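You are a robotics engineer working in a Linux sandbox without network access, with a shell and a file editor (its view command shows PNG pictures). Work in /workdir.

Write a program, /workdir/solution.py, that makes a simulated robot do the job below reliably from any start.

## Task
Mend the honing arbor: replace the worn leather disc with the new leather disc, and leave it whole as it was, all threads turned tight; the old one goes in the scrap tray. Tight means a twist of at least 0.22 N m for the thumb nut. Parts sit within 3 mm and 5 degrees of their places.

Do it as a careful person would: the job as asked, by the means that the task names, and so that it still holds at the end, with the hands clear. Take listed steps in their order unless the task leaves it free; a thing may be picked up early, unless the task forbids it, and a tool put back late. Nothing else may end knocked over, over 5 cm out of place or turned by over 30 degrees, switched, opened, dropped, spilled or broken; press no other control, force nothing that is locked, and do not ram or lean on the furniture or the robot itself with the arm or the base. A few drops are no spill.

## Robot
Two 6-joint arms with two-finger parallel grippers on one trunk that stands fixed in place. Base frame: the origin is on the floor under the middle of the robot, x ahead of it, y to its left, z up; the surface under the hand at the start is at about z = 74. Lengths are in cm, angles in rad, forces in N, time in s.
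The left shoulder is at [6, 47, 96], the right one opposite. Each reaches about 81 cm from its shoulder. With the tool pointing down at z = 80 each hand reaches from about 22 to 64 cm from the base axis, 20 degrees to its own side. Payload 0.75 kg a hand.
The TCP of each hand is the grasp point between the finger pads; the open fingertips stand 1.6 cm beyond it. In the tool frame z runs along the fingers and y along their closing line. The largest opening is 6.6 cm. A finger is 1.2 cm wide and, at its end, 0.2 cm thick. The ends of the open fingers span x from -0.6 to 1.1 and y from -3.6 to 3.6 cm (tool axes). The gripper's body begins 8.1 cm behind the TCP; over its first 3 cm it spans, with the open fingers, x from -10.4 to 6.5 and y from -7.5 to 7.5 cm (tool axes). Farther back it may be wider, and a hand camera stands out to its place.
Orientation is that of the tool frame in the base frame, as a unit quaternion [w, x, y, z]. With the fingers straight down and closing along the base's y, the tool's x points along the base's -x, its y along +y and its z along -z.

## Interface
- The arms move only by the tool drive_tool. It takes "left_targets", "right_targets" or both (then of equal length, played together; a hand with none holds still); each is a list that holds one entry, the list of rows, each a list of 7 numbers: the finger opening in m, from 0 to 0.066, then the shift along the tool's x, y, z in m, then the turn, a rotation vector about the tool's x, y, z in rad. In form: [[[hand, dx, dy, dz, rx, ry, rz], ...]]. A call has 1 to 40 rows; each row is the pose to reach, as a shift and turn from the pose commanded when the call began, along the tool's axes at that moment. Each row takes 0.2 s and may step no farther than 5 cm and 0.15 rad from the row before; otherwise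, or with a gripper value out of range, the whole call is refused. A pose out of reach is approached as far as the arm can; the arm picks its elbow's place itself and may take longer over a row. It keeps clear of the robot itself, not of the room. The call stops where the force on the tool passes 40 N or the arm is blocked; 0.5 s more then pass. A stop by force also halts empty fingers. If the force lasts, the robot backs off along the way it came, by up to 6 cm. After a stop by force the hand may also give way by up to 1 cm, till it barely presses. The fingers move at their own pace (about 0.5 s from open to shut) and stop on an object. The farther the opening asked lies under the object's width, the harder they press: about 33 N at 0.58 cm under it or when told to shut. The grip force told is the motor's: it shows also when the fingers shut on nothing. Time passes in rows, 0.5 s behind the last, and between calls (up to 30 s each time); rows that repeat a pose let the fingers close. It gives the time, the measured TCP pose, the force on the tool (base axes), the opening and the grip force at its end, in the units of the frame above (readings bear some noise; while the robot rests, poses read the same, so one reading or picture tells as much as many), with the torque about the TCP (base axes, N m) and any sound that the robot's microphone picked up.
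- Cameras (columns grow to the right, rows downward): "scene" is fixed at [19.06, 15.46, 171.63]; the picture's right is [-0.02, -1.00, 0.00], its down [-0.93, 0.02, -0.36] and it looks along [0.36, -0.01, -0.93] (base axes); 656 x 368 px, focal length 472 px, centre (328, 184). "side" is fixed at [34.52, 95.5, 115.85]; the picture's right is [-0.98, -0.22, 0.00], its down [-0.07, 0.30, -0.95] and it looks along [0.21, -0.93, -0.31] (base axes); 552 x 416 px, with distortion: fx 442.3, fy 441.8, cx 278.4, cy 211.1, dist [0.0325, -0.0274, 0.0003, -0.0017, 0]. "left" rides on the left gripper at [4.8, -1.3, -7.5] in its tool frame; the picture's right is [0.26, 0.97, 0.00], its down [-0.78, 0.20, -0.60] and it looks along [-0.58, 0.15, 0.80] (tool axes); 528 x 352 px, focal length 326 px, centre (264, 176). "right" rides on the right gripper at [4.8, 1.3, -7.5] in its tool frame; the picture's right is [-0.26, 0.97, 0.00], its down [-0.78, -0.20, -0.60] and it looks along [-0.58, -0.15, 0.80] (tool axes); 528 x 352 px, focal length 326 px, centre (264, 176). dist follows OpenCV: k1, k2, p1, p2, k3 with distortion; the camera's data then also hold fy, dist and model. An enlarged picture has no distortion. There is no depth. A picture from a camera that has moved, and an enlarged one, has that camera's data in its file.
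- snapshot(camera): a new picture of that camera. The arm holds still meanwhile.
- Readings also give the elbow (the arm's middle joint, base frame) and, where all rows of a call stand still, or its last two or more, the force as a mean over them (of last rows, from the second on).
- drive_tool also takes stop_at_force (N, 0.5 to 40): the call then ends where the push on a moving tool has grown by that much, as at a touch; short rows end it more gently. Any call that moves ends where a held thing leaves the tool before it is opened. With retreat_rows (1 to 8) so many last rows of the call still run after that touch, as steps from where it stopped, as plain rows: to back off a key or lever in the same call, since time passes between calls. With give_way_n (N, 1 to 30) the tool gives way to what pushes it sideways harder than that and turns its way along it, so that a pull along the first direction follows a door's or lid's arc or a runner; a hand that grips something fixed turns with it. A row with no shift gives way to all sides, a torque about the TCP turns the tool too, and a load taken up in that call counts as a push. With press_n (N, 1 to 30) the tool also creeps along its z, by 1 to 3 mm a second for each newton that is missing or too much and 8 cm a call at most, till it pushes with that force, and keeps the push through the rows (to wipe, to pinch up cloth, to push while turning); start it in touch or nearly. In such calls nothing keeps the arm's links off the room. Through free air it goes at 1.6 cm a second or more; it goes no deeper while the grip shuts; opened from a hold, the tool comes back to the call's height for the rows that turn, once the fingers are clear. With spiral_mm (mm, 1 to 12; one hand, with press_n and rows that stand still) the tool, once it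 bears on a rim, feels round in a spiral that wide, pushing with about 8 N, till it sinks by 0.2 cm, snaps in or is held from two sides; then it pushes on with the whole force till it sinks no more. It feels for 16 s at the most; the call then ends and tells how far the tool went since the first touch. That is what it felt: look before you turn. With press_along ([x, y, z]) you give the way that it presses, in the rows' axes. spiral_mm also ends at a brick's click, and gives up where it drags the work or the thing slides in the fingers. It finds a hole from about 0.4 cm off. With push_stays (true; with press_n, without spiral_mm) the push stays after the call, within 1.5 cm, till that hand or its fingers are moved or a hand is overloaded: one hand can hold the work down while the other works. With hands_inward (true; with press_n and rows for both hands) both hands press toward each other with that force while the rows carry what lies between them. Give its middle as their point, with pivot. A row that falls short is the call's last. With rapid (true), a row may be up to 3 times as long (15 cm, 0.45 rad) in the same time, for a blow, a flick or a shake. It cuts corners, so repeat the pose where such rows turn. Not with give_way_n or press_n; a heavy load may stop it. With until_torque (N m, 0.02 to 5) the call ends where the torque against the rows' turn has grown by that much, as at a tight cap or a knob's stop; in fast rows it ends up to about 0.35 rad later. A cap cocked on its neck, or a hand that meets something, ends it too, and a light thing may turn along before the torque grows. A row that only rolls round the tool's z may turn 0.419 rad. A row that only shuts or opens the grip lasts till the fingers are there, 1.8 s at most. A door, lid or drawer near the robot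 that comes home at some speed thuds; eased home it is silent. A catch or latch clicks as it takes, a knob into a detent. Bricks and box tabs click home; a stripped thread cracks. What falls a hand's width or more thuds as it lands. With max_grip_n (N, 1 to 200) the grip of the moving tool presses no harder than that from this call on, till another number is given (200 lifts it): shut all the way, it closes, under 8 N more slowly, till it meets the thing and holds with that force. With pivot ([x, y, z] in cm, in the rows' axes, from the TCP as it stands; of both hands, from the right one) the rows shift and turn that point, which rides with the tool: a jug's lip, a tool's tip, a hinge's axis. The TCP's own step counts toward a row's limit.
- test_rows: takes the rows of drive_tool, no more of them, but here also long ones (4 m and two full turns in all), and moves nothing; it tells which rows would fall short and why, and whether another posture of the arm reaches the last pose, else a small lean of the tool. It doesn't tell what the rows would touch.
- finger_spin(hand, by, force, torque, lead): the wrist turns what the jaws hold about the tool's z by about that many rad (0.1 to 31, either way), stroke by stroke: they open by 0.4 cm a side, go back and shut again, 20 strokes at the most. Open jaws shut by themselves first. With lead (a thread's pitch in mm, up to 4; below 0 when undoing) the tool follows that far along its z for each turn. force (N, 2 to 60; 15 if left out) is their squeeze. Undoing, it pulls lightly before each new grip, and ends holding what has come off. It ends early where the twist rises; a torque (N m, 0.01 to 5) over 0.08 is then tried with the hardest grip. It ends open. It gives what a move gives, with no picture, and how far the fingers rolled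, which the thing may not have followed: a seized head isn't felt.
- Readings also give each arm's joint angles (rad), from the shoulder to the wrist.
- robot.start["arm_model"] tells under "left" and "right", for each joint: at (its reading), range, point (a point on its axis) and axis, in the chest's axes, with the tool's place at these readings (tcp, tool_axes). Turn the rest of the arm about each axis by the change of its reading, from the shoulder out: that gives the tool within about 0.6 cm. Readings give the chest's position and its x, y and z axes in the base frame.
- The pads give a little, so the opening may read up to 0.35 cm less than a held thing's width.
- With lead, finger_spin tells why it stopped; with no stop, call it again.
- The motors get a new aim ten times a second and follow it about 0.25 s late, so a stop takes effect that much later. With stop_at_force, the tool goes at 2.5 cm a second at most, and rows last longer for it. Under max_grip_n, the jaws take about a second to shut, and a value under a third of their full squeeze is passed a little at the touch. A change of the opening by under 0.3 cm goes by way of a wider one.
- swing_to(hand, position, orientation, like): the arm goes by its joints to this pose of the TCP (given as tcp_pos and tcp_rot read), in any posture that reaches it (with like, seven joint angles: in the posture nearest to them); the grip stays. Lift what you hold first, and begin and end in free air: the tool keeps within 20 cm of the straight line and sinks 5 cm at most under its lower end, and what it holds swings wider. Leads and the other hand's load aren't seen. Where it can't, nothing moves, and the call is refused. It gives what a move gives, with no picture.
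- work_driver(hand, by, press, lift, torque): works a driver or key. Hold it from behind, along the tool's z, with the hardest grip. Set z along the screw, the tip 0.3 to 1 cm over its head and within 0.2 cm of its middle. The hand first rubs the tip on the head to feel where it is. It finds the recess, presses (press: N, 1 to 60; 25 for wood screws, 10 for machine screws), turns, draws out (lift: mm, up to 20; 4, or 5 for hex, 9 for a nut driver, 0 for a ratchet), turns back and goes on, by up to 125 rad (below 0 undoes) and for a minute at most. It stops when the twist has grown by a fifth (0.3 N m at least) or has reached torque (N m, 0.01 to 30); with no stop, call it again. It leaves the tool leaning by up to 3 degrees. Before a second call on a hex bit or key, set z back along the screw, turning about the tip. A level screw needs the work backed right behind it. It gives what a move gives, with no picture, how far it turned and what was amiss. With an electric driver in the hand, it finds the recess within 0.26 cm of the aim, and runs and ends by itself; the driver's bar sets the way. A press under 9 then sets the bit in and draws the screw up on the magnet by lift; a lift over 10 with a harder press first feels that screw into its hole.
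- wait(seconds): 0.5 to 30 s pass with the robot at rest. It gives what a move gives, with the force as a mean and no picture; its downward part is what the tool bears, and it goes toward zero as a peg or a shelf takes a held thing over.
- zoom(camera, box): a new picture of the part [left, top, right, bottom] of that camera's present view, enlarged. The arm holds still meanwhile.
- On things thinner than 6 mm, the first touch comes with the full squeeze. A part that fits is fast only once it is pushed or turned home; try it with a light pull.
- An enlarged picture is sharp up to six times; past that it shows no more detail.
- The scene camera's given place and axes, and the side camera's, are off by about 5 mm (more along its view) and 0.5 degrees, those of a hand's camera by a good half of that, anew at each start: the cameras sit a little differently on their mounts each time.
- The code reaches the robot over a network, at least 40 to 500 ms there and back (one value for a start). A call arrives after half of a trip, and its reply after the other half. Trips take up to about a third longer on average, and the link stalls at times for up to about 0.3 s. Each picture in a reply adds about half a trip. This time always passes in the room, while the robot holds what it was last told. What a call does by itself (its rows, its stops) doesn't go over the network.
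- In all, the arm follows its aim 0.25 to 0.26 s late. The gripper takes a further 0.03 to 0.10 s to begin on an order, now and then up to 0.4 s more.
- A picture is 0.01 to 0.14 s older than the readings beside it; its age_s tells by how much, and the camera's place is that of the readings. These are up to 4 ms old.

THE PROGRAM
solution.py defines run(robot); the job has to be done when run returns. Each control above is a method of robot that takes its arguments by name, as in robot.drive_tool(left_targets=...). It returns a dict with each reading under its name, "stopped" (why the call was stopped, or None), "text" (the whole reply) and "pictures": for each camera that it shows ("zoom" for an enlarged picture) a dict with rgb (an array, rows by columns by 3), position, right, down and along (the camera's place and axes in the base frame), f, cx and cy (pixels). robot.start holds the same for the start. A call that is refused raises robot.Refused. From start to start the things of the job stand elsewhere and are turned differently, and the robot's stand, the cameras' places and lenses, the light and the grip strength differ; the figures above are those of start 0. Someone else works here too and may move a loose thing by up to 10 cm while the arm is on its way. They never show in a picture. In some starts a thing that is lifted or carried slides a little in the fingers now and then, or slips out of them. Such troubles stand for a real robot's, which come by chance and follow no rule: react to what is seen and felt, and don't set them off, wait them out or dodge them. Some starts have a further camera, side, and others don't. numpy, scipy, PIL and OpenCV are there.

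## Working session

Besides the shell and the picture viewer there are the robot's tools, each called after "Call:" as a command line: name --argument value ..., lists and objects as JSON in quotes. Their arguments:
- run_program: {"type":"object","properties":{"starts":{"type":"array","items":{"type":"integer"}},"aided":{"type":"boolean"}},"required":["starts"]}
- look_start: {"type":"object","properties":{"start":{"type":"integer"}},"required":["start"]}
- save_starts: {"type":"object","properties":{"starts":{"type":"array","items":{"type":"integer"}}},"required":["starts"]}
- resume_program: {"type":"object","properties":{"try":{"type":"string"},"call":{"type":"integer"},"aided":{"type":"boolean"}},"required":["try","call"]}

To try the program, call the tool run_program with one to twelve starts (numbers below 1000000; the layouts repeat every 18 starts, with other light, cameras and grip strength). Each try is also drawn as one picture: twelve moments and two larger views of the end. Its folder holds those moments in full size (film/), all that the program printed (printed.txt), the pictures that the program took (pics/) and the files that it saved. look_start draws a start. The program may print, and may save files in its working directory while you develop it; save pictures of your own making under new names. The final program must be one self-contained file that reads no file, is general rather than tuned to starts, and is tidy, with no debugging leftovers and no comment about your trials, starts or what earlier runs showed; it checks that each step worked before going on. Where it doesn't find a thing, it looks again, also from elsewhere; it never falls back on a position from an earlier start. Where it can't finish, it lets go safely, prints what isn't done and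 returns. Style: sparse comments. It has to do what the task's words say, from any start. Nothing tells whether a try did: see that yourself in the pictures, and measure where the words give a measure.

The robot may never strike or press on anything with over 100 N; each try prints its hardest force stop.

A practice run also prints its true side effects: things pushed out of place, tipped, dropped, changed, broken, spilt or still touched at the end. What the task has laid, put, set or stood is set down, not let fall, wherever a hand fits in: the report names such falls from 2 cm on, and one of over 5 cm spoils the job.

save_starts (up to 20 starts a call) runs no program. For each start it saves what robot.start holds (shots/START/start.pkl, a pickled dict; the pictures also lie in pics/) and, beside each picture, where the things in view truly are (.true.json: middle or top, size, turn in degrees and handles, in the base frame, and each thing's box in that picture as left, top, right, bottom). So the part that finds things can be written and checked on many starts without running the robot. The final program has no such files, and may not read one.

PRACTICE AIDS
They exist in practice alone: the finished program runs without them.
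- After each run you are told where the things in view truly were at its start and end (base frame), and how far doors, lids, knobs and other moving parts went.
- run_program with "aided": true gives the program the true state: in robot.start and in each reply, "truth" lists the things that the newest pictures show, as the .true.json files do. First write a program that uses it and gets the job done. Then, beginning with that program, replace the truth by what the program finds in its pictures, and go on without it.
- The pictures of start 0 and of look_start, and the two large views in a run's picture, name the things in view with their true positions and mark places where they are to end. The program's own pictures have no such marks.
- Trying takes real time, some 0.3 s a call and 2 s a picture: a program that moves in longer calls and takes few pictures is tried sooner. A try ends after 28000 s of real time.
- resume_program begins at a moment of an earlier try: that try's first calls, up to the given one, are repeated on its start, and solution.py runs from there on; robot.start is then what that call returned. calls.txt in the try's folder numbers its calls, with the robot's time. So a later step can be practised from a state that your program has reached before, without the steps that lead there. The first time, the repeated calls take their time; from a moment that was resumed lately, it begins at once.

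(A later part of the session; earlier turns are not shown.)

```bash
cd /workdir && cat build.sh && wc -l src/*.py && cat src/e_job.py
```

```text
#!/bin/bash
cd /workdir; cat src/*.py $@ > solution.py; python3 -c "import ast;ast.parse(open('solution.py').read())"; python3 -m pyflakes solution.py 2>/dev/null
  161 src/a_geom.py
  139 src/b_models.py
  218 src/c_view.py
  312 src/d_arm.py
  616 src/e_job.py
 1446 total
# ---- The job

class Job:
    CRUISE = TABLE + 20.5
    STROKE = 2.9
    MOST_LEAN = 0.7

    def __init__(self, robot):
        self.robot = robot
        self.arms = [Arm(robot, "left"), Arm(robot, "right")]
        self.stack = [WORN, FELT, FLANGE, NUT]
        self.places = {}
        self.overviews = []
        self.side_bias = np.zeros(3)
        self.rise = 0.0

    def steps(self):
        return ([("find the things", self.survey, ())]
                + [(f"take off the {part.name}", self.take_off, (part,)) for part in (NUT, FLANGE, FELT, WORN)]
                + [(f"put on the {part.name}", self.put_on, (part,)) for part in (NEW, FELT, FLANGE, NUT)]
                + [("tighten the thumb nut", self.tighten, ()), ("lay the worn disc in the scrap tray", self.scrap, ())])

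    def mend(self):
        steps = self.steps()
        for i, (_, step, arguments) in enumerate(steps):
            if not self.attempt(step, *arguments):
                print("Not done:", "; ".join(name for name, _, _ in steps[i:]))
                break
        for arm in self.arms:
            if not self.attempt(self.withdraw, arm):
                print(f"Not done: clear the {arm.name} hand")

    def attempt(self, step, *arguments):
        for _ in range(6):
            try:
                step(*arguments)
                return True
            except (Trouble, self.robot.Refused) as trouble:
                print("Trouble:", trouble)
                for arm in self.arms:
                    if arm.part and arm.empty:
                        self.places[arm.part], arm.part = upright(flat(arm.position) + UP * TABLE), None
        return False

    # -- Going about

    def travel(self, arm, pose):
        self.withdraw(self.other(arm))
        self.cruise(arm, pose)

    def cruise(self, arm, pose):
        start = arm.pose
        corners = [end.shifted(UP * (self.CRUISE - end.p[2])) for end in (start, pose) if end.p[2] < self.CRUISE - 1.5]
        near = norm(flat(pose.p - start.p)) < 3 and norm(rotation_vector(pose.R @ start.R.T)) < 0.4
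        arm.move(*([] if near else corners), pose)

    def lookout(self, arm, bearing, distance=25.0):
        return arm.over(flat(arm.shoulder) + rotation(UP * -bearing * arm.side) @ [distance, 0, TABLE + 29])

    def withdraw(self, arm):
        if arm.part:
            self.park(arm)
        if not arm.empty:
            arm.grip(arm.width + 1.2)
        rest = self.lookout(arm, 0.3)
        if norm(arm.position - rest.p) > 3:
            self.cruise(arm, rest)

    def other(self, arm):
        return self.arms[arm is self.arms[0]]

    def nearest_arm(self, thing):
        return min(self.arms, key=lambda arm: norm(self.places[thing].p - arm.shoulder))

    def clearance(self, tool):
        """The least distance between the hand and the arbor."""
        points = tool.apply(HAND) - self.places[ARBOR].p
        return np.maximum(norm(points[:, :2]) - REEDED.radius, points[:, 2] - ARBOR.height).min()

    def backed_off(self, tool, by):
        """The tool drawn back so that its camera looks at where the fingers were."""
        tool = tool @ upright([2.5, 0, -by])
        return tool.shifted([max(TRUNK + 2 - tool.apply(HAND)[:, 0].min(), 0), 0, 0])

    def room(self, tool, part):
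        """The least distance between the hand's low points and the other things on the table."""
        points = tool.apply(HAND)
        pads = points[-2:] - self.places[ARBOR].p
        from_foot = np.maximum(norm(flat(pads)) - ARBOR.radius, pads[:, 2] - 2.6).min()
        return min(from_foot, self.gaps(points[points[:, 2] < TABLE + 5], part))

    def doubt(self, tool):
        """The share of the hand that is not in space seen to be empty."""
        points = tool.apply(HAND)
        return 1 - np.any([view.looks_flat(points) for view in self.overviews], axis=0).mean()

    # -- Looking

    def model(self, thing):
        return {ARBOR: arbor_model(self.stack, self.rise), TRAY: tray_model}.get(thing) or part_model(thing)

    def scene(self):
        view = View(self.robot.snapshot(camera="scene")["pictures"]["scene"])
        for arm in self.arms:
            arm.leave_out_of(view)
        return view

    def gaps(self, points, part):
        """How far the points are from the loose things other than that part; for the tray, from its wall."""
        gaps = [np.inf]
        for thing, place in self.places.items():
            if thing is TRAY:
                gaps += list(np.abs((np.abs(place.inverse().apply(points)[:, :2]) - [7.8, 6.3]).max(axis=1)))
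            elif thing not in (part, ARBOR, *self.stack):
                gaps += list(norm(flat(points - thing.spot(place))) - thing.radius)
        return min(gaps)

    def may_lie(self, thing, pose):
        """Whether a part can have got there: the place was free at first, and nothing else lies there."""
        if thing in (ARBOR, TRAY):
            return True
        points = thing.spot(pose) + circle(12) * thing.radius
        votes = sum(2.0 * view.looks_flat(points) - view.shows(view.pixels(points)) * 0.9 for view in self.overviews)
        was_free = np.mean(votes >= 0) > 0.55 or norm(flat(pose.p - self.places[ARBOR].p)) < ARBOR.radius + thing.radius
        return (was_free or (thing is NEW and pose.axis[2] > 0.93)) and self.gaps(thing.spot(pose)[None], thing) > 1

    def without_spindle(self, view):
        if ARBOR in self.places:
            view.cover(np.vstack([self.places[ARBOR].p + circle(12) * 3.1 + UP * z for z in (REEDED.seat, ARBOR.height)]))
        return view

    def search(self, view, thing):
        if thing not in (ARBOR, TRAY):
            self.without_spindle(view)
        return view.search(thing, self.model(thing), partial(self.may_lie, thing))

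    def recognise(self, view, part, guess):
        return self.without_spindle(view).recognise(part, guess, partial(self.may_lie, part))

    def sights(self, arm):
        yield arm.view()
        yield self.scene()
        for hand in [arm] if arm.part else [arm, self.other(arm)]:
            for bearing, distance in ((0.7, 25), (1.1, 30), (0.2, 25), (0.3, 42), (0.9, 45), (0.6, 50), (-0.3, 30), (0.7, 15)):
                self.travel(hand, self.lookout(hand, bearing, distance))
                yield hand.view()
                if bearing < 0.25:
                    yield self.scene()

    def find(self, thing, arm, inspect):
        """Inspect a thing where it was last seen; if it is not there, wherever it seems to be."""
        def guesses():
            yield self.places.get(thing)
            for view in self.sights(arm):
                yield self.search(view, thing)

        for guess in guesses():
            seen = guess and inspect(guess)
            if seen:
                self.places[thing] = seen
                return seen
        raise Trouble(f"the {thing.name} is not to be found")

    def survey(self):
        for arm in self.arms:
            arm.view()
            arm.swing(arm.joints_for(self.lookout(arm, 0.8 if arm is self.arm else 0.3), arm.q))
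        self.find(ARBOR, self.arm, lambda guess: guess)
        self.arm = self.nearest_arm(ARBOR)
        self.find(ARBOR, self.arm, self.level_on_arbor)
        self.overviews = []
        for bearing in (1.2, 0.85, 0.45):
            self.travel(self.arm, self.lookout(self.arm, bearing))
            self.overviews.append(self.arm.view())
        self.overviews.append(self.scene())
        for thing in (NEW, TRAY):
            seen = best(self.search(view, thing) for view in self.overviews)
            if seen:
                self.places[thing] = seen
        self.find(ARBOR, self.arm, partial(self.arbor_from_side, height_play=1.5))

    def arbor_view(self, guess, back, aside, height):
        """A picture of the arbor from a place given relative to it."""
        arm = self.arm
        out = arm.outward(guess.p)
        p = guess.p - back * out + aside * arm.side * np.cross(out, UP) + height * UP
        self.travel(arm, Pose(p, self.over_arbor(guess).R))
        return arm.view()

    def level_on_arbor(self, guess):
        for tilt in (0.08, 0.02):
            guess = upright(flat(guess.p) + UP * TABLE)
            view = self.arbor_view(guess, 9, 0, 22)
            seen = view.locate(ARBOR, self.model(ARBOR), guess, 3, tilt)
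            if not seen:
                return None
            guess = self.arm.level(view, seen)
        return guess

    def arbor_from_side(self, guess, states=(), height_play=0.01):
        """Of several states of the stack, the one that fits best is adopted."""
        states = states or [(self.stack, self.rise)]
        models, height = [arbor_model(*state) for state in states], self.places[ARBOR].p[2] - self.side_bias[2]
        for _ in range(3):
            guess = Pose(flat(guess.p) + UP * height, guess.R)
            view = self.arbor_view(guess, -0.3, 8, 19.5)
            fits = [view.locate(ARBOR, model, guess, [1.5, 1.5, height_play], 0.02) for model in models]
            i = np.argmax([view.evidence(model, fit) for model, fit in zip(models, fits)])
            if not fits[i]:
                return None
            moved, guess = norm(flat(fits[i].p - guess.p)), righted(fits[i])
            if moved < 1 and guess.score > 0.68:
                self.stack, self.rise = states[i]
                return guess.shifted(self.side_bias)

    def arbor_from_above(self, guess):
        seen = self.arbor_view(guess, 0.5, 0, 18.7).locate(ARBOR, self.model(ARBOR), guess, 0.7, 0.02)
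        return seen and righted(seen)

    def over_arbor(self, arbor):
        return self.arm.within_reach(self.arm.over(arbor.p + UP * 18), 0.3)

    def is_on_spindle(self, part):
        """Look whether the part is the top one on the spindle, and how far above its seat."""
        below = [other for other in self.stack if other.seat < part.seat]
        if part is NUT:
            rises = [self.rise] + [rise for rise in np.linspace(0, THREAD, 4) if abs(rise - self.rise) > 0.25]
        else:
            rises = [0.0, SPINDLE_STEP - part.seat]
        if self.arm.opening < OPEN:
            self.arm.grip(OPEN)
        states = [(below + [part], rise) for rise in rises] + [(below, 0.0)]
        self.find(ARBOR, self.arm, partial(self.arbor_from_side, states=states))
        return part in self.stack

    # -- Handling

    def grasp_pose(self, part, place, arm, lean=0.0, yaw=0.0):
        grip = part.grip
        if is_tipped(place):
            middle, place, grip = place.apply(UP * part.middle), part.flipped(place), FLANGE.grip
            if is_tipped(place):
                R = arm.over(middle, lean, yaw + wrap(heading(place.axis) - heading(middle - arm.shoulder) - yaw, np.pi)).R
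                return Pose(middle - R @ (TIP - 0.6 * UP), R)
        R = arm.over(place.p, lean, yaw, place.axis).R
        tips = place.apply(UP * (grip - TIP[2] + 0.5 * abs(np.sin(lean))))
        return Pose(tips - R @ TIP + 0.3 * (R[:, 2] + place.axis), R)

    def arbor_lean(self):
        return angle(self.over_arbor(self.places[ARBOR]).axis, -UP)

    def grasps(self, arm, part, place, wanted_lean):
        """The cost of each hand, lean and yaw that gets at the part. Leaning rights a part that is tipped."""
        leans = wanted_lean + np.array([0, 0.15, 0.3, 0.45, 0.6, -0.2, -0.4, -0.6])
        if is_tipped(place):
            leans = self.MOST_LEAN * np.array([1, 0.8, 0.5, 0, -0.5, -0.8, -1])
        costs = {}
        for hand, lean, yaw in product(self.arms, leans[leans < 0.75], np.arange(-2.5, 2.6, 0.5)):
            tool = self.grasp_pose(part, place, hand, lean, yaw)
            nearest, _, lowest = tool.apply(HAND[:-2]).min(axis=0)
            gap = min(self.clearance(tool), self.clearance(self.backed_off(tool, 5)),
                      lowest - TABLE, nearest - TRUNK, self.room(tool, part) + 0.7)
            strain = hand.strain(tool)
            if gap < 0.3 or strain > 1:
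                continue
            if is_tipped(place):
                amiss = 6 * angle(part.facing(place, -tool.axis).axis, -tool.axis) + 0.5 * lean
            else:
                amiss = 1.6 * abs(lean - wanted_lean) ** 0.5
            costs[hand, lean, yaw] = (amiss + 0.5 * abs(yaw) + 8 * strain + 5 * max(2 - gap, 0)
                                      + 5 * self.doubt(tool) + 10 * (hand is not arm))
        return costs

    def close_on(self, arm, part, place):
        arm.squeeze(part)
        arm.part, arm.hold = part, part.facing(arm.pose.inverse() @ place, -UP)
        arm.hold.p[1] -= arm.hold.apply(UP * part.height / 2)[1]

    def pick_up(self, arm, part, wanted_lean):
        """Lift a part that lies loose, with the other hand if this one does not get at it; gives the hand."""
        choice = None

        def inspect(guess):
            nonlocal choice
            for loyalty in (0, 0, 3, 8, 20):
                costs = self.grasps(arm, part, guess, wanted_lean)
                if not costs:
                    return None
                choice = min(costs, key=lambda each: costs[each] - loyalty * (each == choice))
                seen = self.close_look(choice[0], part, guess, self.grasp_pose(part, guess, *choice))
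                if not seen or (norm(part.spot(seen) - part.spot(guess)) < 1
                                and angle(part.facing(seen, guess.axis).axis, guess.axis) < 0.1):
                    return seen
                guess = seen

        place = self.find(part, arm, inspect)
        if place.score < 0.85:
            del self.places[part]  # a doubtful sighting gets one try
        hand, grasp = choice[0], self.grasp_pose(part, place, *choice)
        hand.move(grasp.shifted(2.2 * (-grasp.axis if is_tipped(place) else place.axis)), grasp, speed=4)
        hand.trim(grasp.apply(TIP), across=0.2, height=0.2)
        if not hand.view().locate(part, part_model(part), place, 0.4, 0.1):
            raise Trouble(f"the {part.name} is not between the fingers")
        self.close_on(hand, part, place)
        hand.move(hand.pose.shifted(UP * 3), speed=8)
        hand.view()
        return hand

    def close_look(self, arm, part, guess, grasp):
        self.travel(arm, self.backed_off(grasp, 5))
        if arm.opening < OPEN:
            arm.grip(OPEN)
        view = arm.view()
        seen = self.recognise(view, part, guess)
        if seen and not arm.levelled and angle(seen.axis, UP) < 0.15:
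            seen = arm.level(view, seen)
        return righted(seen, part.height) if seen and angle(seen.axis, UP) < 0.08 else seen

    def fetch(self, arm, part, wanted_lean=0.0):
        """Get a part into this hand, right side up; on the way it may have to be set down."""
        for _ in range(6):
            hand = self.pick_up(arm, part, wanted_lean)
            if hand is arm and not is_tipped(hand.held):
                return
            self.park(hand)
        raise Trouble(f"the {part.name} does not come to lie flat and in reach")

    def holding_at(self, arm, p):
        """The tool's pose that has the held part resting at p, as upright as the hand can hold it."""
        R = arm.over(p).R
        R = aligning(R @ arm.hold.axis, UP, self.MOST_LEAN) @ R
        yaw = np.clip(6 * (0.25 - arm.posture(Pose(p - R @ arm.hold.p, R)).droop), 0, 1.5)
        R = rotation(UP * yaw * arm.side) @ R
        R = arm.within_reach(Pose(p - R @ arm.hold.p, R)).R
        return arm.part.resting(p, R @ arm.hold.R) @ arm.hold.inverse()

    def let_go(self, arm):
        self.places[arm.part], arm.part = arm.held if is_tipped(arm.held) else righted(arm.held, 0), None
        arm.grip(OPEN)

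    def set_down(self, arm, p):
        part, down = arm.part, self.holding_at(arm, p)
        arm.move(down.shifted(UP), down.shifted(UP * -0.5), speed=4)
        if arm.position[2] > down.p[2] + 1.6:
            raise Trouble(f"something is in the way of the {part.name}")
        self.let_go(arm)
        clear = arm.pose.shifted(UP * 4)
        arm.move(clear, self.backed_off(clear, 1), speed=10)
        self.places[part] = self.recognise(arm.view(), part, self.places[part]) or self.places[part]

    def free_spots(self, arm):
        """Places for the held part, the best first. A part for the other hand goes where both reach it."""
        goal = np.array([34, 24 * arm.side * (arm is self.arm and arm.part is not WORN), TABLE])
        spots = table_grid(1.5)
        distance = norm(flat(spots - arm.shoulder))
        spots = spots[(spots[:, 0] > 25) & (norm(flat(spots)) > 30) & (distance > 28) & (distance < 58)]
        for thing, place in self.places.items():
            if thing is not arm.part and thing not in self.stack:
                spots = spots[norm(spots - thing.spot(place)) > thing.radius + 5.5]

        def cost(spot):
            tool, patch = self.holding_at(arm, spot), spot + np.vstack([circle(16) * 5.5, circle(8) * 3])
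            bare = np.any([view.bare(patch) for view in self.overviews], axis=0)
            return (norm(spot - goal) + 2 * max(31 - spot[0], 0) + 50 * (not bare.all()) - 50 * bare.mean()
                    + 60 * self.doubt(tool) + 50 * max(4 - self.clearance(tool), 2 - self.room(tool, arm.part), 0)
                    + 50 * angle((tool @ arm.hold).axis, UP) + 20 * arm.strain(tool))

        return sorted(spots, key=cost)

    def park(self, arm):
        """Set the held part down on a free piece of the table."""
        taken = []
        for spot in self.free_spots(arm)[:100]:
            if all(norm(spot - other) > 6 for other in taken):
                self.travel(arm, self.holding_at(arm, spot + UP * 5))
                view, points = arm.view(), spot + np.vstack([circle(24) * r for r in (2, 3.5, 5)])
                if view.bare(points).sum() >= view.shows(view.pixels(points)).sum() - 3:
                    return self.set_down(arm, spot)
                taken.append(spot)
        raise Trouble(f"there is no free place for the {arm.part.name}")

    # -- At the spindle

    def reach_round(self, part):
        """Bring the open fingers round the top part on the spindle; gives its pose, and the hand's place at its seat."""
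        arm = self.arm
        from_side = self.places[ARBOR].p - self.side_bias
        arbor = self.find(ARBOR, arm, self.arbor_from_above)
        if norm(arbor.p - from_side) < 0.7:
            self.side_bias = arbor.p - from_side
        seat = arbor @ upright(UP * part.seat)
        home = self.grasp_pose(part, seat, arm, self.arbor_lean())
        if part is NUT:
            R = arm.within_reach(arm.over(seat.p + UP * 3), 0.15).R
            home, arm.opening = Pose(seat.p + UP * 1.1 - R[:, 2] * (part.grip - 1.1), R), 4.8
        grasp = home.shifted(UP * self.rise)
        arm.move(grasp.shifted(UP * (part.height + 0.3)), grasp, speed=4)
        arm.trim(grasp.apply(TIP), across=0.1)
        return seat.shifted(UP * self.rise), home.p

    def take_off(self, part):
        arm = self.arm
        if arm.part is None:
            if not self.is_on_spindle(part):
                self.fetch(arm, part)
            elif part is NUT:
                self.unscrew()
            else:
                self.close_on(arm, part, self.reach_round(part)[0])
        self.lift_off(part)
        self.park(arm)

    def lift_off(self, part):
        """Draw the held part up off the spindle; if the arbor comes along, go back down and let go."""
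        arm, arbor, start = self.arm, self.places[ARBOR], self.arm.pose
        below = [other for other in self.stack if other is not part]
        to_top = arbor.apply(UP * SPINDLE_TOP) - arm.held.p
        if norm(to_top[:2]) < 1.5 and to_top[2] > -0.8:
            arm.move(start.shifted(UP * (to_top[2] + 1.7)), speed=4)
            view, model = arm.view(), arbor_model(below, 0.0)
            seen = best(view.locate(ARBOR, model, arbor.shifted(UP * z), [0.7, 0.7, 2], 0.03) for z in (0, 1))
            if arm.held.p[2] < (seen or arbor).p[2] + SPINDLE_TOP:
                arm.move(start, speed=4)
                self.let_go(arm)
                raise Trouble(f"the {part.name} does not come off the spindle")
        self.stack, self.rise = below, 0.0

    def wind_back(self, angle, station):
        self.arm.roll_to(angle, opening=4.8)
        self.arm.trim(station + UP * 0.85 * self.rise, np.zeros(3), across=0.15, height=0.25)

    def turn_nut(self, angle, step=0.41, **options):
        """Roll the wrist to that angle with the nut in the fingers; true if the twist ended it."""
        arm, before = self.arm, self.arm.roll
        stopped = arm.roll_to(angle, step, **options)
        self.rise = np.clip(self.rise + LEAD * (before - arm.roll), 0, THREAD)
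        if stopped and "torque" not in stopped:
            if arm.empty:
                arm.move(arm.pose.shifted(UP * 3), speed=4)
            arm.grip(OPEN)
            raise Trouble(f"turning the nut {stopped}")
        return bool(stopped)

    def unscrew(self):
        """Undo the nut stroke by stroke, a little past the end of its thread, and keep it in the fingers."""
        arm = self.arm
        place, station = self.reach_round(NUT)
        loose = place.shifted(UP * (THREAD - self.rise))
        arm.squeeze(NUT)
        while self.rise + LEAD * (arm.roll - 1) < THREAD:
            self.turn_nut(-self.STROKE)
            self.wind_back(self.STROKE, station)
            arm.squeeze(NUT)
        self.turn_nut(0)
        arm.part, arm.hold = NUT, arm.pose.inverse() @ loose

    def holds_well(self):
        """Whether the part is deep enough in the fingers, and at an angle at which it can go on the spindle."""
        arm = self.arm
        top = arm.hold.apply(UP * arm.part.height)
        tool = self.holding_at(arm, self.places[ARBOR].apply(UP * SPINDLE_TOP))
        return (top[2] < TIP[2] - 0.6 and abs(top[0] - TIP[0]) < 0.8
                and angle(tool.axis, -UP) < 0.35 and angle((tool @ arm.hold).axis, UP) < 0.06)

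    def put_on(self, part):
        arm, place = self.arm, self.places.get(part)
        if arm.part or not place or norm(flat(place.p - self.places[ARBOR].p)) > 5 or not self.is_on_spindle(part):
            self.bring_to_spindle(part)
        elif part is NUT or not self.rise:
            return
        else:
            self.close_on(arm, part, self.reach_round(part)[0])
        if part is NUT:
            self.rise = THREAD
        else:
            self.slide_down(self.places[ARBOR].p[2] + part.seat)
        self.let_go(arm)
        if not self.is_on_spindle(part) or (part is not NUT and self.rise):
            raise Trouble(f"the {part.name} is not in its place")

    def bring_to_spindle(self, part):
        arm = self.arm
        if arm.part is None:
            self.fetch(arm, part, self.arbor_lean())
        for _ in range(4):
            if self.holds_well():
                arbor = self.find(ARBOR, arm, self.arbor_from_side)
                if self.holds_well() and self.thread_on(arbor.apply(UP * SPINDLE_TOP) + 0.12 * arm.outward(arbor.p)):
                    return
            self.park(arm)
            self.fetch(arm, part, self.arbor_lean())
        raise Trouble(f"the {part.name} does not stay put in the fingers")

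    def slide_down(self, seat):
        """Lower the held part to that height; it may catch on the step under the thread."""
        arm, step = self.arm, self.places[ARBOR].p[2] + SPINDLE_STEP
        for turn in range(6):
            arm.move(arm.pose.shifted(UP * (step - 1.2 - arm.held.p[2])), speed=3)
            if arm.held.p[2] < step - 0.5:
                break
            arm.wiggle(0.6 * rotation(UP * 1.2 * turn)[:, 0])
        if seat + 0.3 < arm.held.p[2] < step - 0.5:
            arm.move(arm.pose.shifted(UP * (seat - 0.3 - arm.held.p[2])), speed=3)

    def dip(self, aim, below):
        """Lower the held part at the aim, till it rests or is below that height; gives where it got to."""
        arm = self.arm
        for _ in range(3):
            hover = self.holding_at(arm, aim + UP * 0.6)
            if angle(hover.axis, arm.pose.axis) > 0.08:
                arm.move(hover, speed=3)
            lever, hold = arm.leverage(arm.hold.p)[:, 1], arm.hold
            arm.trim(aim + 0.5 * lever / lever[2], hold.p, across=0.04, height=0.2)
            arm.view()
            if not self.holds_well():
                return None
            if norm(arm.hold.p - hold.p) < 0.06:
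                break
        for push in (0.35, 0.75):
            arm.rise(below - push - arm.held.p[2], free=False)
            if arm.held.p[2] < below:
                break
        return arm.held.p

    def thread_on(self, top):
        """Get the held part's bore over the spindle's tip; false if the part needs a new grip first."""
        arm = self.arm
        arm.move(self.holding_at(arm, top + UP * 2), self.holding_at(arm, top + UP * 0.6), speed=6)
        sunk = top[2] - 0.65
        if arm.part is NUT:
            # The nut sinks only a little, so first feel the height at which it rests on the tip.
            reached = self.dip(top + 0.55 * flat(arm.pose.R[:, 1]), sunk)
            if reached is None:
                return False
            top = flat(top) + UP * reached[2]
            sunk = top[2] - 0.3
            arm.rise(0.6)
        offsets = np.vstack([np.zeros(3)] + [circle(6 * i) * 0.08 * i for i in range(1, 8)])
        odds = 1 / (1 + (norm(offsets) / 0.2) ** 2) ** 2
        for _ in range(16):
            reached = self.dip(top + offsets[odds.argmax()], sunk)
            if reached is None or reached[2] < sunk:
                return reached is not None
            odds[odds.argmax()] *= 0.7
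            odds *= 1 - 0.9 * np.exp(-(norm(flat(top + offsets - reached)) / 0.16) ** 4)
            arm.rise(0.6)
        raise Trouble(f"the {arm.part.name} does not go over the spindle")

    def tighten(self):
        arm = self.arm
        if NUT not in self.stack:
            self.put_on(NUT)
        _, station = self.reach_round(NUT)
        tight = False
        for _ in range(10):
            arm.squeeze(NUT)
            free_run = min(arm.roll + self.rise / LEAD - 2, self.STROKE)
            bears = free_run > arm.roll and self.turn_nut(free_run, until_torque=0.15)
            if not bears and free_run < self.STROKE:
                bears = self.turn_nut(self.STROKE, 0.15, until_torque=0.15)
            if bears:
                if arm.roll > self.STROKE - 0.8:
                    self.wind_back(0, station)
                    arm.squeeze(NUT)
                tight = self.snug()
                if tight:
                    break
            self.wind_back(-self.STROKE, station)
        if not self.is_on_spindle(NUT) or not tight or self.rise > 0.25:
            raise Trouble("the thumb nut is not down and tight")

    def snug(self):
        """Turn on in small steps till the twist passes the one asked for, with a margin for the wrist's friction."""
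        arm = self.arm
        for _ in range(16):
            self.turn_nut(arm.roll_sense * arm.aim[5] + 0.05)
            if arm.twist > TIGHT + 0.18:
                break
        return arm.twist > TIGHT + 0.08

    # -- The scrap

    def over_tray(self, arm, tray):
        return arm.within_reach(arm.over(tray.p + UP * 4), 1)

    def tray_from_above(self, arm, guess):
        for _ in range(3):
            guess = Pose(flat(guess.p) + UP * TABLE, guess.R)
            pose = self.over_tray(arm, guess) @ upright([4, -2 * arm.side, -6.5])
            self.travel(arm, Pose(flat(pose.p) + UP * (TABLE + 10.5), pose.R))
            seen = arm.view().locate(TRAY, tray_model, guess, [3, 3, 0.15], 0.015)
            if not seen:
                return None
            moved, guess = norm(seen.p - guess.p), righted(seen, TRAY.height)
            if moved < 1 and guess.score > 0.65:
                return guess

    def scrap(self):
        if TRAY not in self.places:
            self.find(TRAY, self.other(self.arm), lambda guess: guess)
        arm = self.nearest_arm(TRAY)
        if arm.part is None:
            self.fetch(arm, WORN, min(angle(self.over_tray(arm, self.places[TRAY]).axis, -UP), 0.6))
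        tray = self.find(TRAY, arm, partial(self.tray_from_above, arm))
        floor = flat(tray.p) + UP * (TABLE + 0.4)
        arm.move(self.holding_at(arm, floor + UP * 6))
        self.set_down(arm, floor)
        tray = self.find(TRAY, arm, partial(self.tray_from_above, arm))
        disc = arm.view().locate(WORN, part_model(WORN), tray.shifted(UP * 0.4), 3, 0.05)
        if not disc or np.any(np.abs(tray.inverse().apply(disc.p)) > [5.5, 4, 2]):
            raise Trouble("the worn disc is not seen in the tray")


def run(robot):
    Job(robot).mend()
```

```bash
cd /workdir && cat src/d_arm.py
```

```text
# ---- Arms

Posture = namedtuple("Posture", "spare bend droop roll")


class Arm:
    JOINTS = [0, 1, 3, 4, 5, 6]
    STRETCH = 59.6
    SLACK = np.array([0.5, 1.5, 1.0, 0.7, 0.7, 2.0]) / 1000
    # A joint comes to rest behind its aim, by about this much going down and going up.
    LAGS = np.array([[-2, -40, -13, -2.5, -3, -4], [2, -5, 0, 2.5, 4, 4]]) / 1000

    def __init__(self, robot, name):
        self.robot, self.name, self.side = robot, name, 1 if name == "left" else -1
        start = robot.start
        model = start["arm_model"][name]
        self.zero, self.limits, self.axes, self.points = (
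            np.array(model[key])[self.JOINTS] for key in ("at", "range", "axis", "point"))
        self.points += start["chest position"]
        self.axes = unit(self.axes)
        self.shoulder = self.points[1]
        u, _, v = np.linalg.svd(np.array(model["tool_axes"]).T)
        self.home = Pose(np.array(start[name + "_tcp_pos"]), u @ v)
        self.hand_length = norm(self.points[4] - self.home.p)
        self.roll_sense = np.sign(self.axes[5] @ self.home.axis)
        self.skew, self.levelled = np.eye(3), False
        self.opening, self.part, self.hold = OPEN, None, None
        self.take_in(start)
        self.lags = self.LAGS.copy()
        self.aim, self.astray = self.resting_aim(self.q), True

        self.given_mount = Pose(np.array([4.82, -1.275 * self.side, -7.49]), rotation(UP * -0.2588 * self.side)
                                @ rotation([0, -0.6394, 0]) @ rotation(UP * np.pi / 2))
        self.mount = Pose(self.given_mount.p, self.given_mount.R)
        self.camera_bias = self.home.p - (View(start["pictures"][name]).camera @ self.given_mount.inverse()).p

    def take_in(self, reply):
        self.position = np.array(reply[self.name + "_tcp_pos"])
        self.elbow = np.array(reply[self.name + "_elbow"])
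        self.width = reply[self.name + "_gripper_width"]
        self.moment = np.array(reply[self.name + "_moment"])
        q = np.array(reply[self.name + "_joint angles"])[self.JOINTS]
        pose, jacobian = self.forward(q)
        j = jacobian[:3]
        self.q = q + j.T @ np.linalg.solve(j @ j.T + 10 * np.eye(3), self.position - pose.p)

    def forward(self, q):
        link, axes, points = upright([0, 0, 0]), [], []
        for axis, point, turn in zip(self.axes, self.points, q - self.zero):
            axes.append(link.R @ axis)
            points.append(link.apply(point))
            R = rotation(axis * turn)
            link = link @ Pose(point - R @ point, R)
        tool = link @ self.home
        return tool, np.vstack([np.cross(axes, tool.p - np.array(points)).T, np.array(axes).T])

    def joints_for(self, pose, q):
        R = self.skew_at(pose.p).T @ pose.R
        for _ in range(30):
            now, jacobian = self.forward(q)
            error = np.r_[pose.p - now.p, rotation_vector(R @ now.R.T)]
            if norm(error) < 1e-4:
                break
            step = np.linalg.lstsq(jacobian, error, rcond=1e-6)[0]
            q = q + step * min(1, 0.3 / np.abs(step).max())
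            q[2] = max(q[2], 0.27)
        if norm(error[:3]) > 1 or np.any(q < self.limits[:, 0]) or np.any(q > self.limits[:, 1]):
            raise Trouble(f"a pose is out of the {self.name} arm's reach")
        return q

    def skew_at(self, p):
        """Turns the tool's axes as they are read into the true ones."""
        swivel = rotation(UP * heading(p - self.shoulder))
        return swivel @ self.skew @ swivel.T

    def level(self, view, seen):
        """Correct the skew by a thing that stands upright; gives its corrected pose."""
        turn, swivel = aligning(seen.axis, UP), rotation(UP * heading(view.tool.p - self.shoulder))
        self.skew, self.levelled = swivel.T @ turn @ swivel @ self.skew, True
        return Pose(view.tool.p + turn @ (seen.p - view.tool.p), turn @ seen.R)

    @property
    def pose(self):
        return Pose(self.position, self.skew_at(self.position) @ self.forward(self.q)[0].R)

    @property
    def held(self):
        return self.pose @ self.hold

    @property
    def empty(self):
        return self.width < self.opening + 0.2

    @property
    def roll(self):
        return self.roll_sense * self.q[5]

    @property
    def twist(self):
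        return -self.moment @ self.forward(self.q)[0].axis

    def outward(self, p):
        return unit(flat(p - self.shoulder))

    def yaw(self, pose):
        """The hand's heading, counted so that no turn between two of them passes the wrist's end stop."""
        bearing = heading(pose.p - self.shoulder)
        return bearing + wrap(heading(np.cross(pose.R[:, 1], UP)) - bearing)

    def posture(self, pose):
        """The reach left over, and the wrist's bend, downward part of that and roll."""
        R = self.skew_at(pose.p).T @ pose.R
        wrist = pose.p - self.hand_length * R[:, 2] - self.shoulder
        across = unit(np.cross(UP, wrist))
        forearm = rotation(across * np.arccos(min(norm(wrist) / (self.STRETCH + 1), 1))) @ unit(wrist)
        hinge = np.cross(forearm, R[:, 2])
        return Posture(self.STRETCH - norm(wrist), angle(forearm, R[:, 2]), hinge @ across, angle(hinge, R[:, 1]))

    def strain(self, pose):
        """From 0 for an easy pose to 1 at the arm's limits; the wrist cannot go through straight."""
        spare, bend, droop, roll = self.posture(pose)
        return max((0.5 - spare) / 1.5, (bend - 1.75) / 0.25, (0.25 - droop) / 0.15, (roll - 2.5) / 0.3, 0)

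    def over(self, p, lean=0.0, yaw=0.0, axis=UP):
        """The tool pointing down an axis, its camera toward the shoulder, leaning about the closing line."""
        R = aligning(UP, axis) @ rotation(UP * (heading(p - self.shoulder) + yaw))
        return Pose(np.array(p, float), R @ rotation([0, -lean, 0]) @ DOWN)

    def within_reach(self, pose, spare=0.0):
        """The pose leaning outward as far as the arm needs."""
        for _ in range(8):
            posture = self.posture(pose)
            lean = max((spare - posture.spare) / self.hand_length, (posture.bend - 2.05) / 2)
            if lean <= 0:
                break
            pose = Pose(pose.p, rotation(np.cross(self.outward(pose.p), UP) * min(lean, 0.12)) @ pose.R)
        return pose

    def drive(self, rows, aim, **options):
        """Rows are opening, shift and turn; aim is where they end, in joint angles."""
        rows = [[float(x) for x in (*np.array(row[:4]) / 100, *row[4:])] for row in rows]
        reply = self.robot.drive_tool(**{self.name + "_targets": [rows]}, **options)
        self.take_in(reply)
        self.aim = self.q if reply["stopped"] else aim
        self.astray |= bool(reply["stopped"]) or "out of reach" in reply["text"]
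        return reply["stopped"]

    def follow(self, aims):
        path = [self.aim]
        for aim in aims:
            step = self.forward(path[-1])[0].inverse() @ self.forward(aim)[0]
            n = int(max(norm(step.p) / 4.7, norm(rotation_vector(step.R)) / 0.14)) + 1
            path += list(np.linspace(path[-1], aim, n + 1)[1:])
        for first in range(1, len(path), 40):
            batch, origin = path[first:first + 40], self.forward(self.aim)[0].inverse()
            steps = [origin @ self.forward(aim)[0] for aim in batch]
            stopped = self.drive([[self.opening, *step.p, *rotation_vector(step.R)] for step in steps], batch[-1])
            if stopped:
                raise Trouble(f"the {self.name} arm {stopped}")

    def load(self, q):
        """The shoulder's lag grows with the arm's outreach."""
        return np.array([1, 0.35 + 0.65 * (np.sin(q[1] + 0.2) + np.sin(q[1] + q[2])) / 1.7, 1, 1, 1, 1])

    def leading_aim(self, q, way):
        return q + np.where(way > 0, self.lags[1], self.lags[0]) * self.load(q)

    def resting_aim(self, q):
        return q + self.lags.mean(axis=0) * self.load(q)

    def swing(self, aim):
        """Rows count from the commanded pose, which only a swing makes exactly known."""
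        pose = self.forward(aim)[0]
        x, y, z, w = Rotation.from_matrix(pose.R).as_quat().tolist()
        with suppress(self.robot.Refused):
            self.take_in(self.robot.swing_to(hand=self.name, position=pose.p.tolist(), orientation=[w, x, y, z],
                                             like=np.insert(aim, 2, 0).tolist()))
            self.aim, self.astray = aim, False

    def regain_aim(self):
        if self.astray:
            self.swing(self.resting_aim(self.q))

    def move(self, *poses, speed=20.0):
        """Go through the poses in straight lines, leading each joint by its lag."""
        self.regain_aim()
        path, last = [], self.pose
        for pose in poses:
            spin = UP * (self.yaw(pose) - self.yaw(last))
            turn = rotation_vector(rotation(-spin) @ pose.R @ last.R.T)
            n = int(max(norm(pose.p - last.p) / (0.2 * speed), norm(turn + spin) / 0.11)) + 1
            shares = np.arange(1, n + 1) / n
            if pose is poses[-1] and speed > 4:
                shares = np.r_[shares[:-1], 1 - 0.4 / n, 1 - 0.1 / n, 1]
            path += [Pose(last.p + (pose.p - last.p) * s, rotation(spin * s) @ rotation(turn * s) @ last.R) for s in shares]
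            last = pose
        q, reached, aims, way = self.q, self.q, [], np.zeros(6)
        for pose in path:
            q = self.joints_for(self.within_reach(pose), q)
            moves = np.abs(q - reached) > np.where((q - reached) * way > 0, 0, self.SLACK)
            way, reached = np.where(moves, np.sign(q - reached), way), np.where(moves, q, reached)
            aims.append(np.where(way, self.leading_aim(reached, way), self.resting_aim(reached)))
        self.follow(aims + aims[-1:] * 2 + [self.resting_aim(q)])

    def nudge(self, step, free=True):
        """Turn single joints a little; friction holds the others."""
        self.regain_aim()
        goal, moves = self.q + step, np.abs(step) > self.SLACK
        lead = np.where(moves, self.leading_aim(goal, step), self.aim)
        ramp = [lead - moves * step * s for s in np.linspace(1, 0, int(np.abs(step).max() / 0.008) + 2)[1:]]
        self.follow(ramp + [lead] * 2 + [np.where(moves, self.resting_aim(goal), self.aim)])
        for i in np.flatnonzero(moves & free):
            self.lags[int(step[i] > 0), i] += 0.6 * np.clip(goal[i] - self.q[i], -0.008, 0.008)
        leeway = np.array([0, 0.015, 0, 0.006, 0.006, 0])
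        self.lags = np.clip(self.lags, self.LAGS - leeway, self.LAGS + leeway)

    def leverage(self, point):
        """How each joint shifts a point that rides with the tool."""
        jacobian = self.forward(self.q)[1]
        return jacobian[:3] + np.cross(jacobian[3:].T, self.pose.R @ point).T

    def trim(self, goal, point=TIP, across=0.08, height=0.15):
        """Bring a point of the tool to the goal, by shoulder and wrist alone if it is near."""
        R = self.pose.R
        for _ in range(8):
            error = goal - self.pose.apply(point)
            wrong = np.array([abs(error[2]) > height] + [norm(error[:2]) > across] * 2)
            if not wrong.any():
                return
            if norm(error[:2]) > 0.6 or abs(error[2]) > 1.2:
                self.move(Pose(goal - R @ point, R), speed=3)
                continue
            joints, step = np.array([1, 3, 4])[wrong], np.zeros(6)
            step[joints] = np.linalg.lstsq(self.leverage(point)[:, joints], error, rcond=None)[0]
            self.nudge(step)
        if norm(goal - self.pose.apply(point)) > 0.7:
            self.astray, self.lags = True, self.LAGS.copy()
            raise Trouble(f"the {self.name} hand does not get to its place")

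    def rise(self, by, free=True):
        self.nudge(np.eye(6)[1] * by / self.leverage(TIP)[2, 1], free)

    def wiggle(self, shift):
        step = np.zeros(6)
        step[3:5] = np.linalg.solve(self.leverage(TIP)[:2, 3:5], shift[:2])
        self.follow([self.aim + step * np.sin(phase) for phase in np.linspace(0, 2 * np.pi, 13)[1:]])

    def roll_to(self, angle, step=0.41, opening=None, **options):
        by = angle - self.roll_sense * self.aim[5]
        turns = np.linspace(0, by, min(int(abs(by) / step), 37) + 2)
        if opening is None:
            turns = turns[1:]
        else:
            self.opening = opening
        rows = [[self.opening, 0, 0, 0, 0, 0, turn] for turn in turns]
        return self.drive(rows, np.r_[self.aim[:5], self.roll_sense * angle], **options)

    def grip(self, opening, **options):
        self.opening = min(opening, OPEN)
        self.drive([[self.opening] + [0.0] * 6] * 2, self.aim, **options)

    def squeeze(self, part):
        """Grip with full force, yet not so far as to catch the spindle should the part slip out."""
        self.grip(2 * part.radius - 1.3, max_grip_n=200)
        if not -0.7 < self.width - 2 * part.radius < 0.12:
            self.grip(OPEN)
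            raise Trouble(f"the fingers missed the {part.name}")

    def view(self):
        """A picture of the hand's camera, placed where the camera truly is."""
        view = View(self.robot.snapshot(camera=self.name)["pictures"][self.name])
        tool = (view.camera @ self.given_mount.inverse()).shifted(self.camera_bias)
        view.tool = Pose(tool.p, self.skew_at(tool.p) @ tool.R)
        if self.mount.score < 0.95 and self.width > OPEN - 0.2:
            self.find_mount(view)
        view.camera = view.tool @ self.mount
        for side in (-1, 1):
            lines = finger_lines(self.width, side)[::2]
            view.cover(view.tool.apply(np.array([start + s * way for start, way, _ in lines for s in (0, 7)])))
        if self.part:
            self.check_hold(view)
        return view

    def leave_out_of(self, view):
        ball, wrist = 6 * np.vstack([circle(8), UP, -UP]), self.pose.apply(-UP * self.hand_length)
        view.cover(np.vstack([self.shoulder + ball, self.elbow + ball]))
        view.cover(np.vstack([wrist + ball, self.elbow + 1.5 * ball]))
        view.cover(np.vstack([wrist + ball, self.pose.apply(HAND), self.pose.apply(TIP)]))

    def find_mount(self, view):
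        view, fingers = copy(view), finger_model(self.width)
        view.camera = self.given_mount
        guesses = [view.slide(fingers, upright(UP * depth), 1.3) for depth in np.linspace(-1.2, 1.2, 7)]
        seen = best(view.fit(fingers, guess, [0.4] * 3 + [0.005] * 3, (12, 8, 5, 3, 2)) for guess in ranked(guesses))
        if seen.score > max(self.mount.score, 0.7):
            self.mount = seen.inverse() @ self.given_mount
            self.mount.score = seen.score

    def check_hold(self, view):
        """Measure how the held part sits in the fingers, and leave it out of the view."""
        part, model, guess = self.part, part_model(self.part), view.tool @ self.hold
        if self.empty:
            raise Trouble(f"the {part.name} has left the fingers")
        seen = view.locate(part, model, guess, 0.2, 0.06)
        if seen is None or seen.score < 0.75:
            seen = best([seen, view.locate(part, model, guess, 0.7, 0.25)])
        if seen:
            self.hold = view.tool.inverse() @ seen
        self.hold.score = seen.score if seen else 0
        view.cover((view.tool @ self.hold).apply(np.vstack([circle(24) * part.radius + UP * z for z in (0, part.height)])))
```

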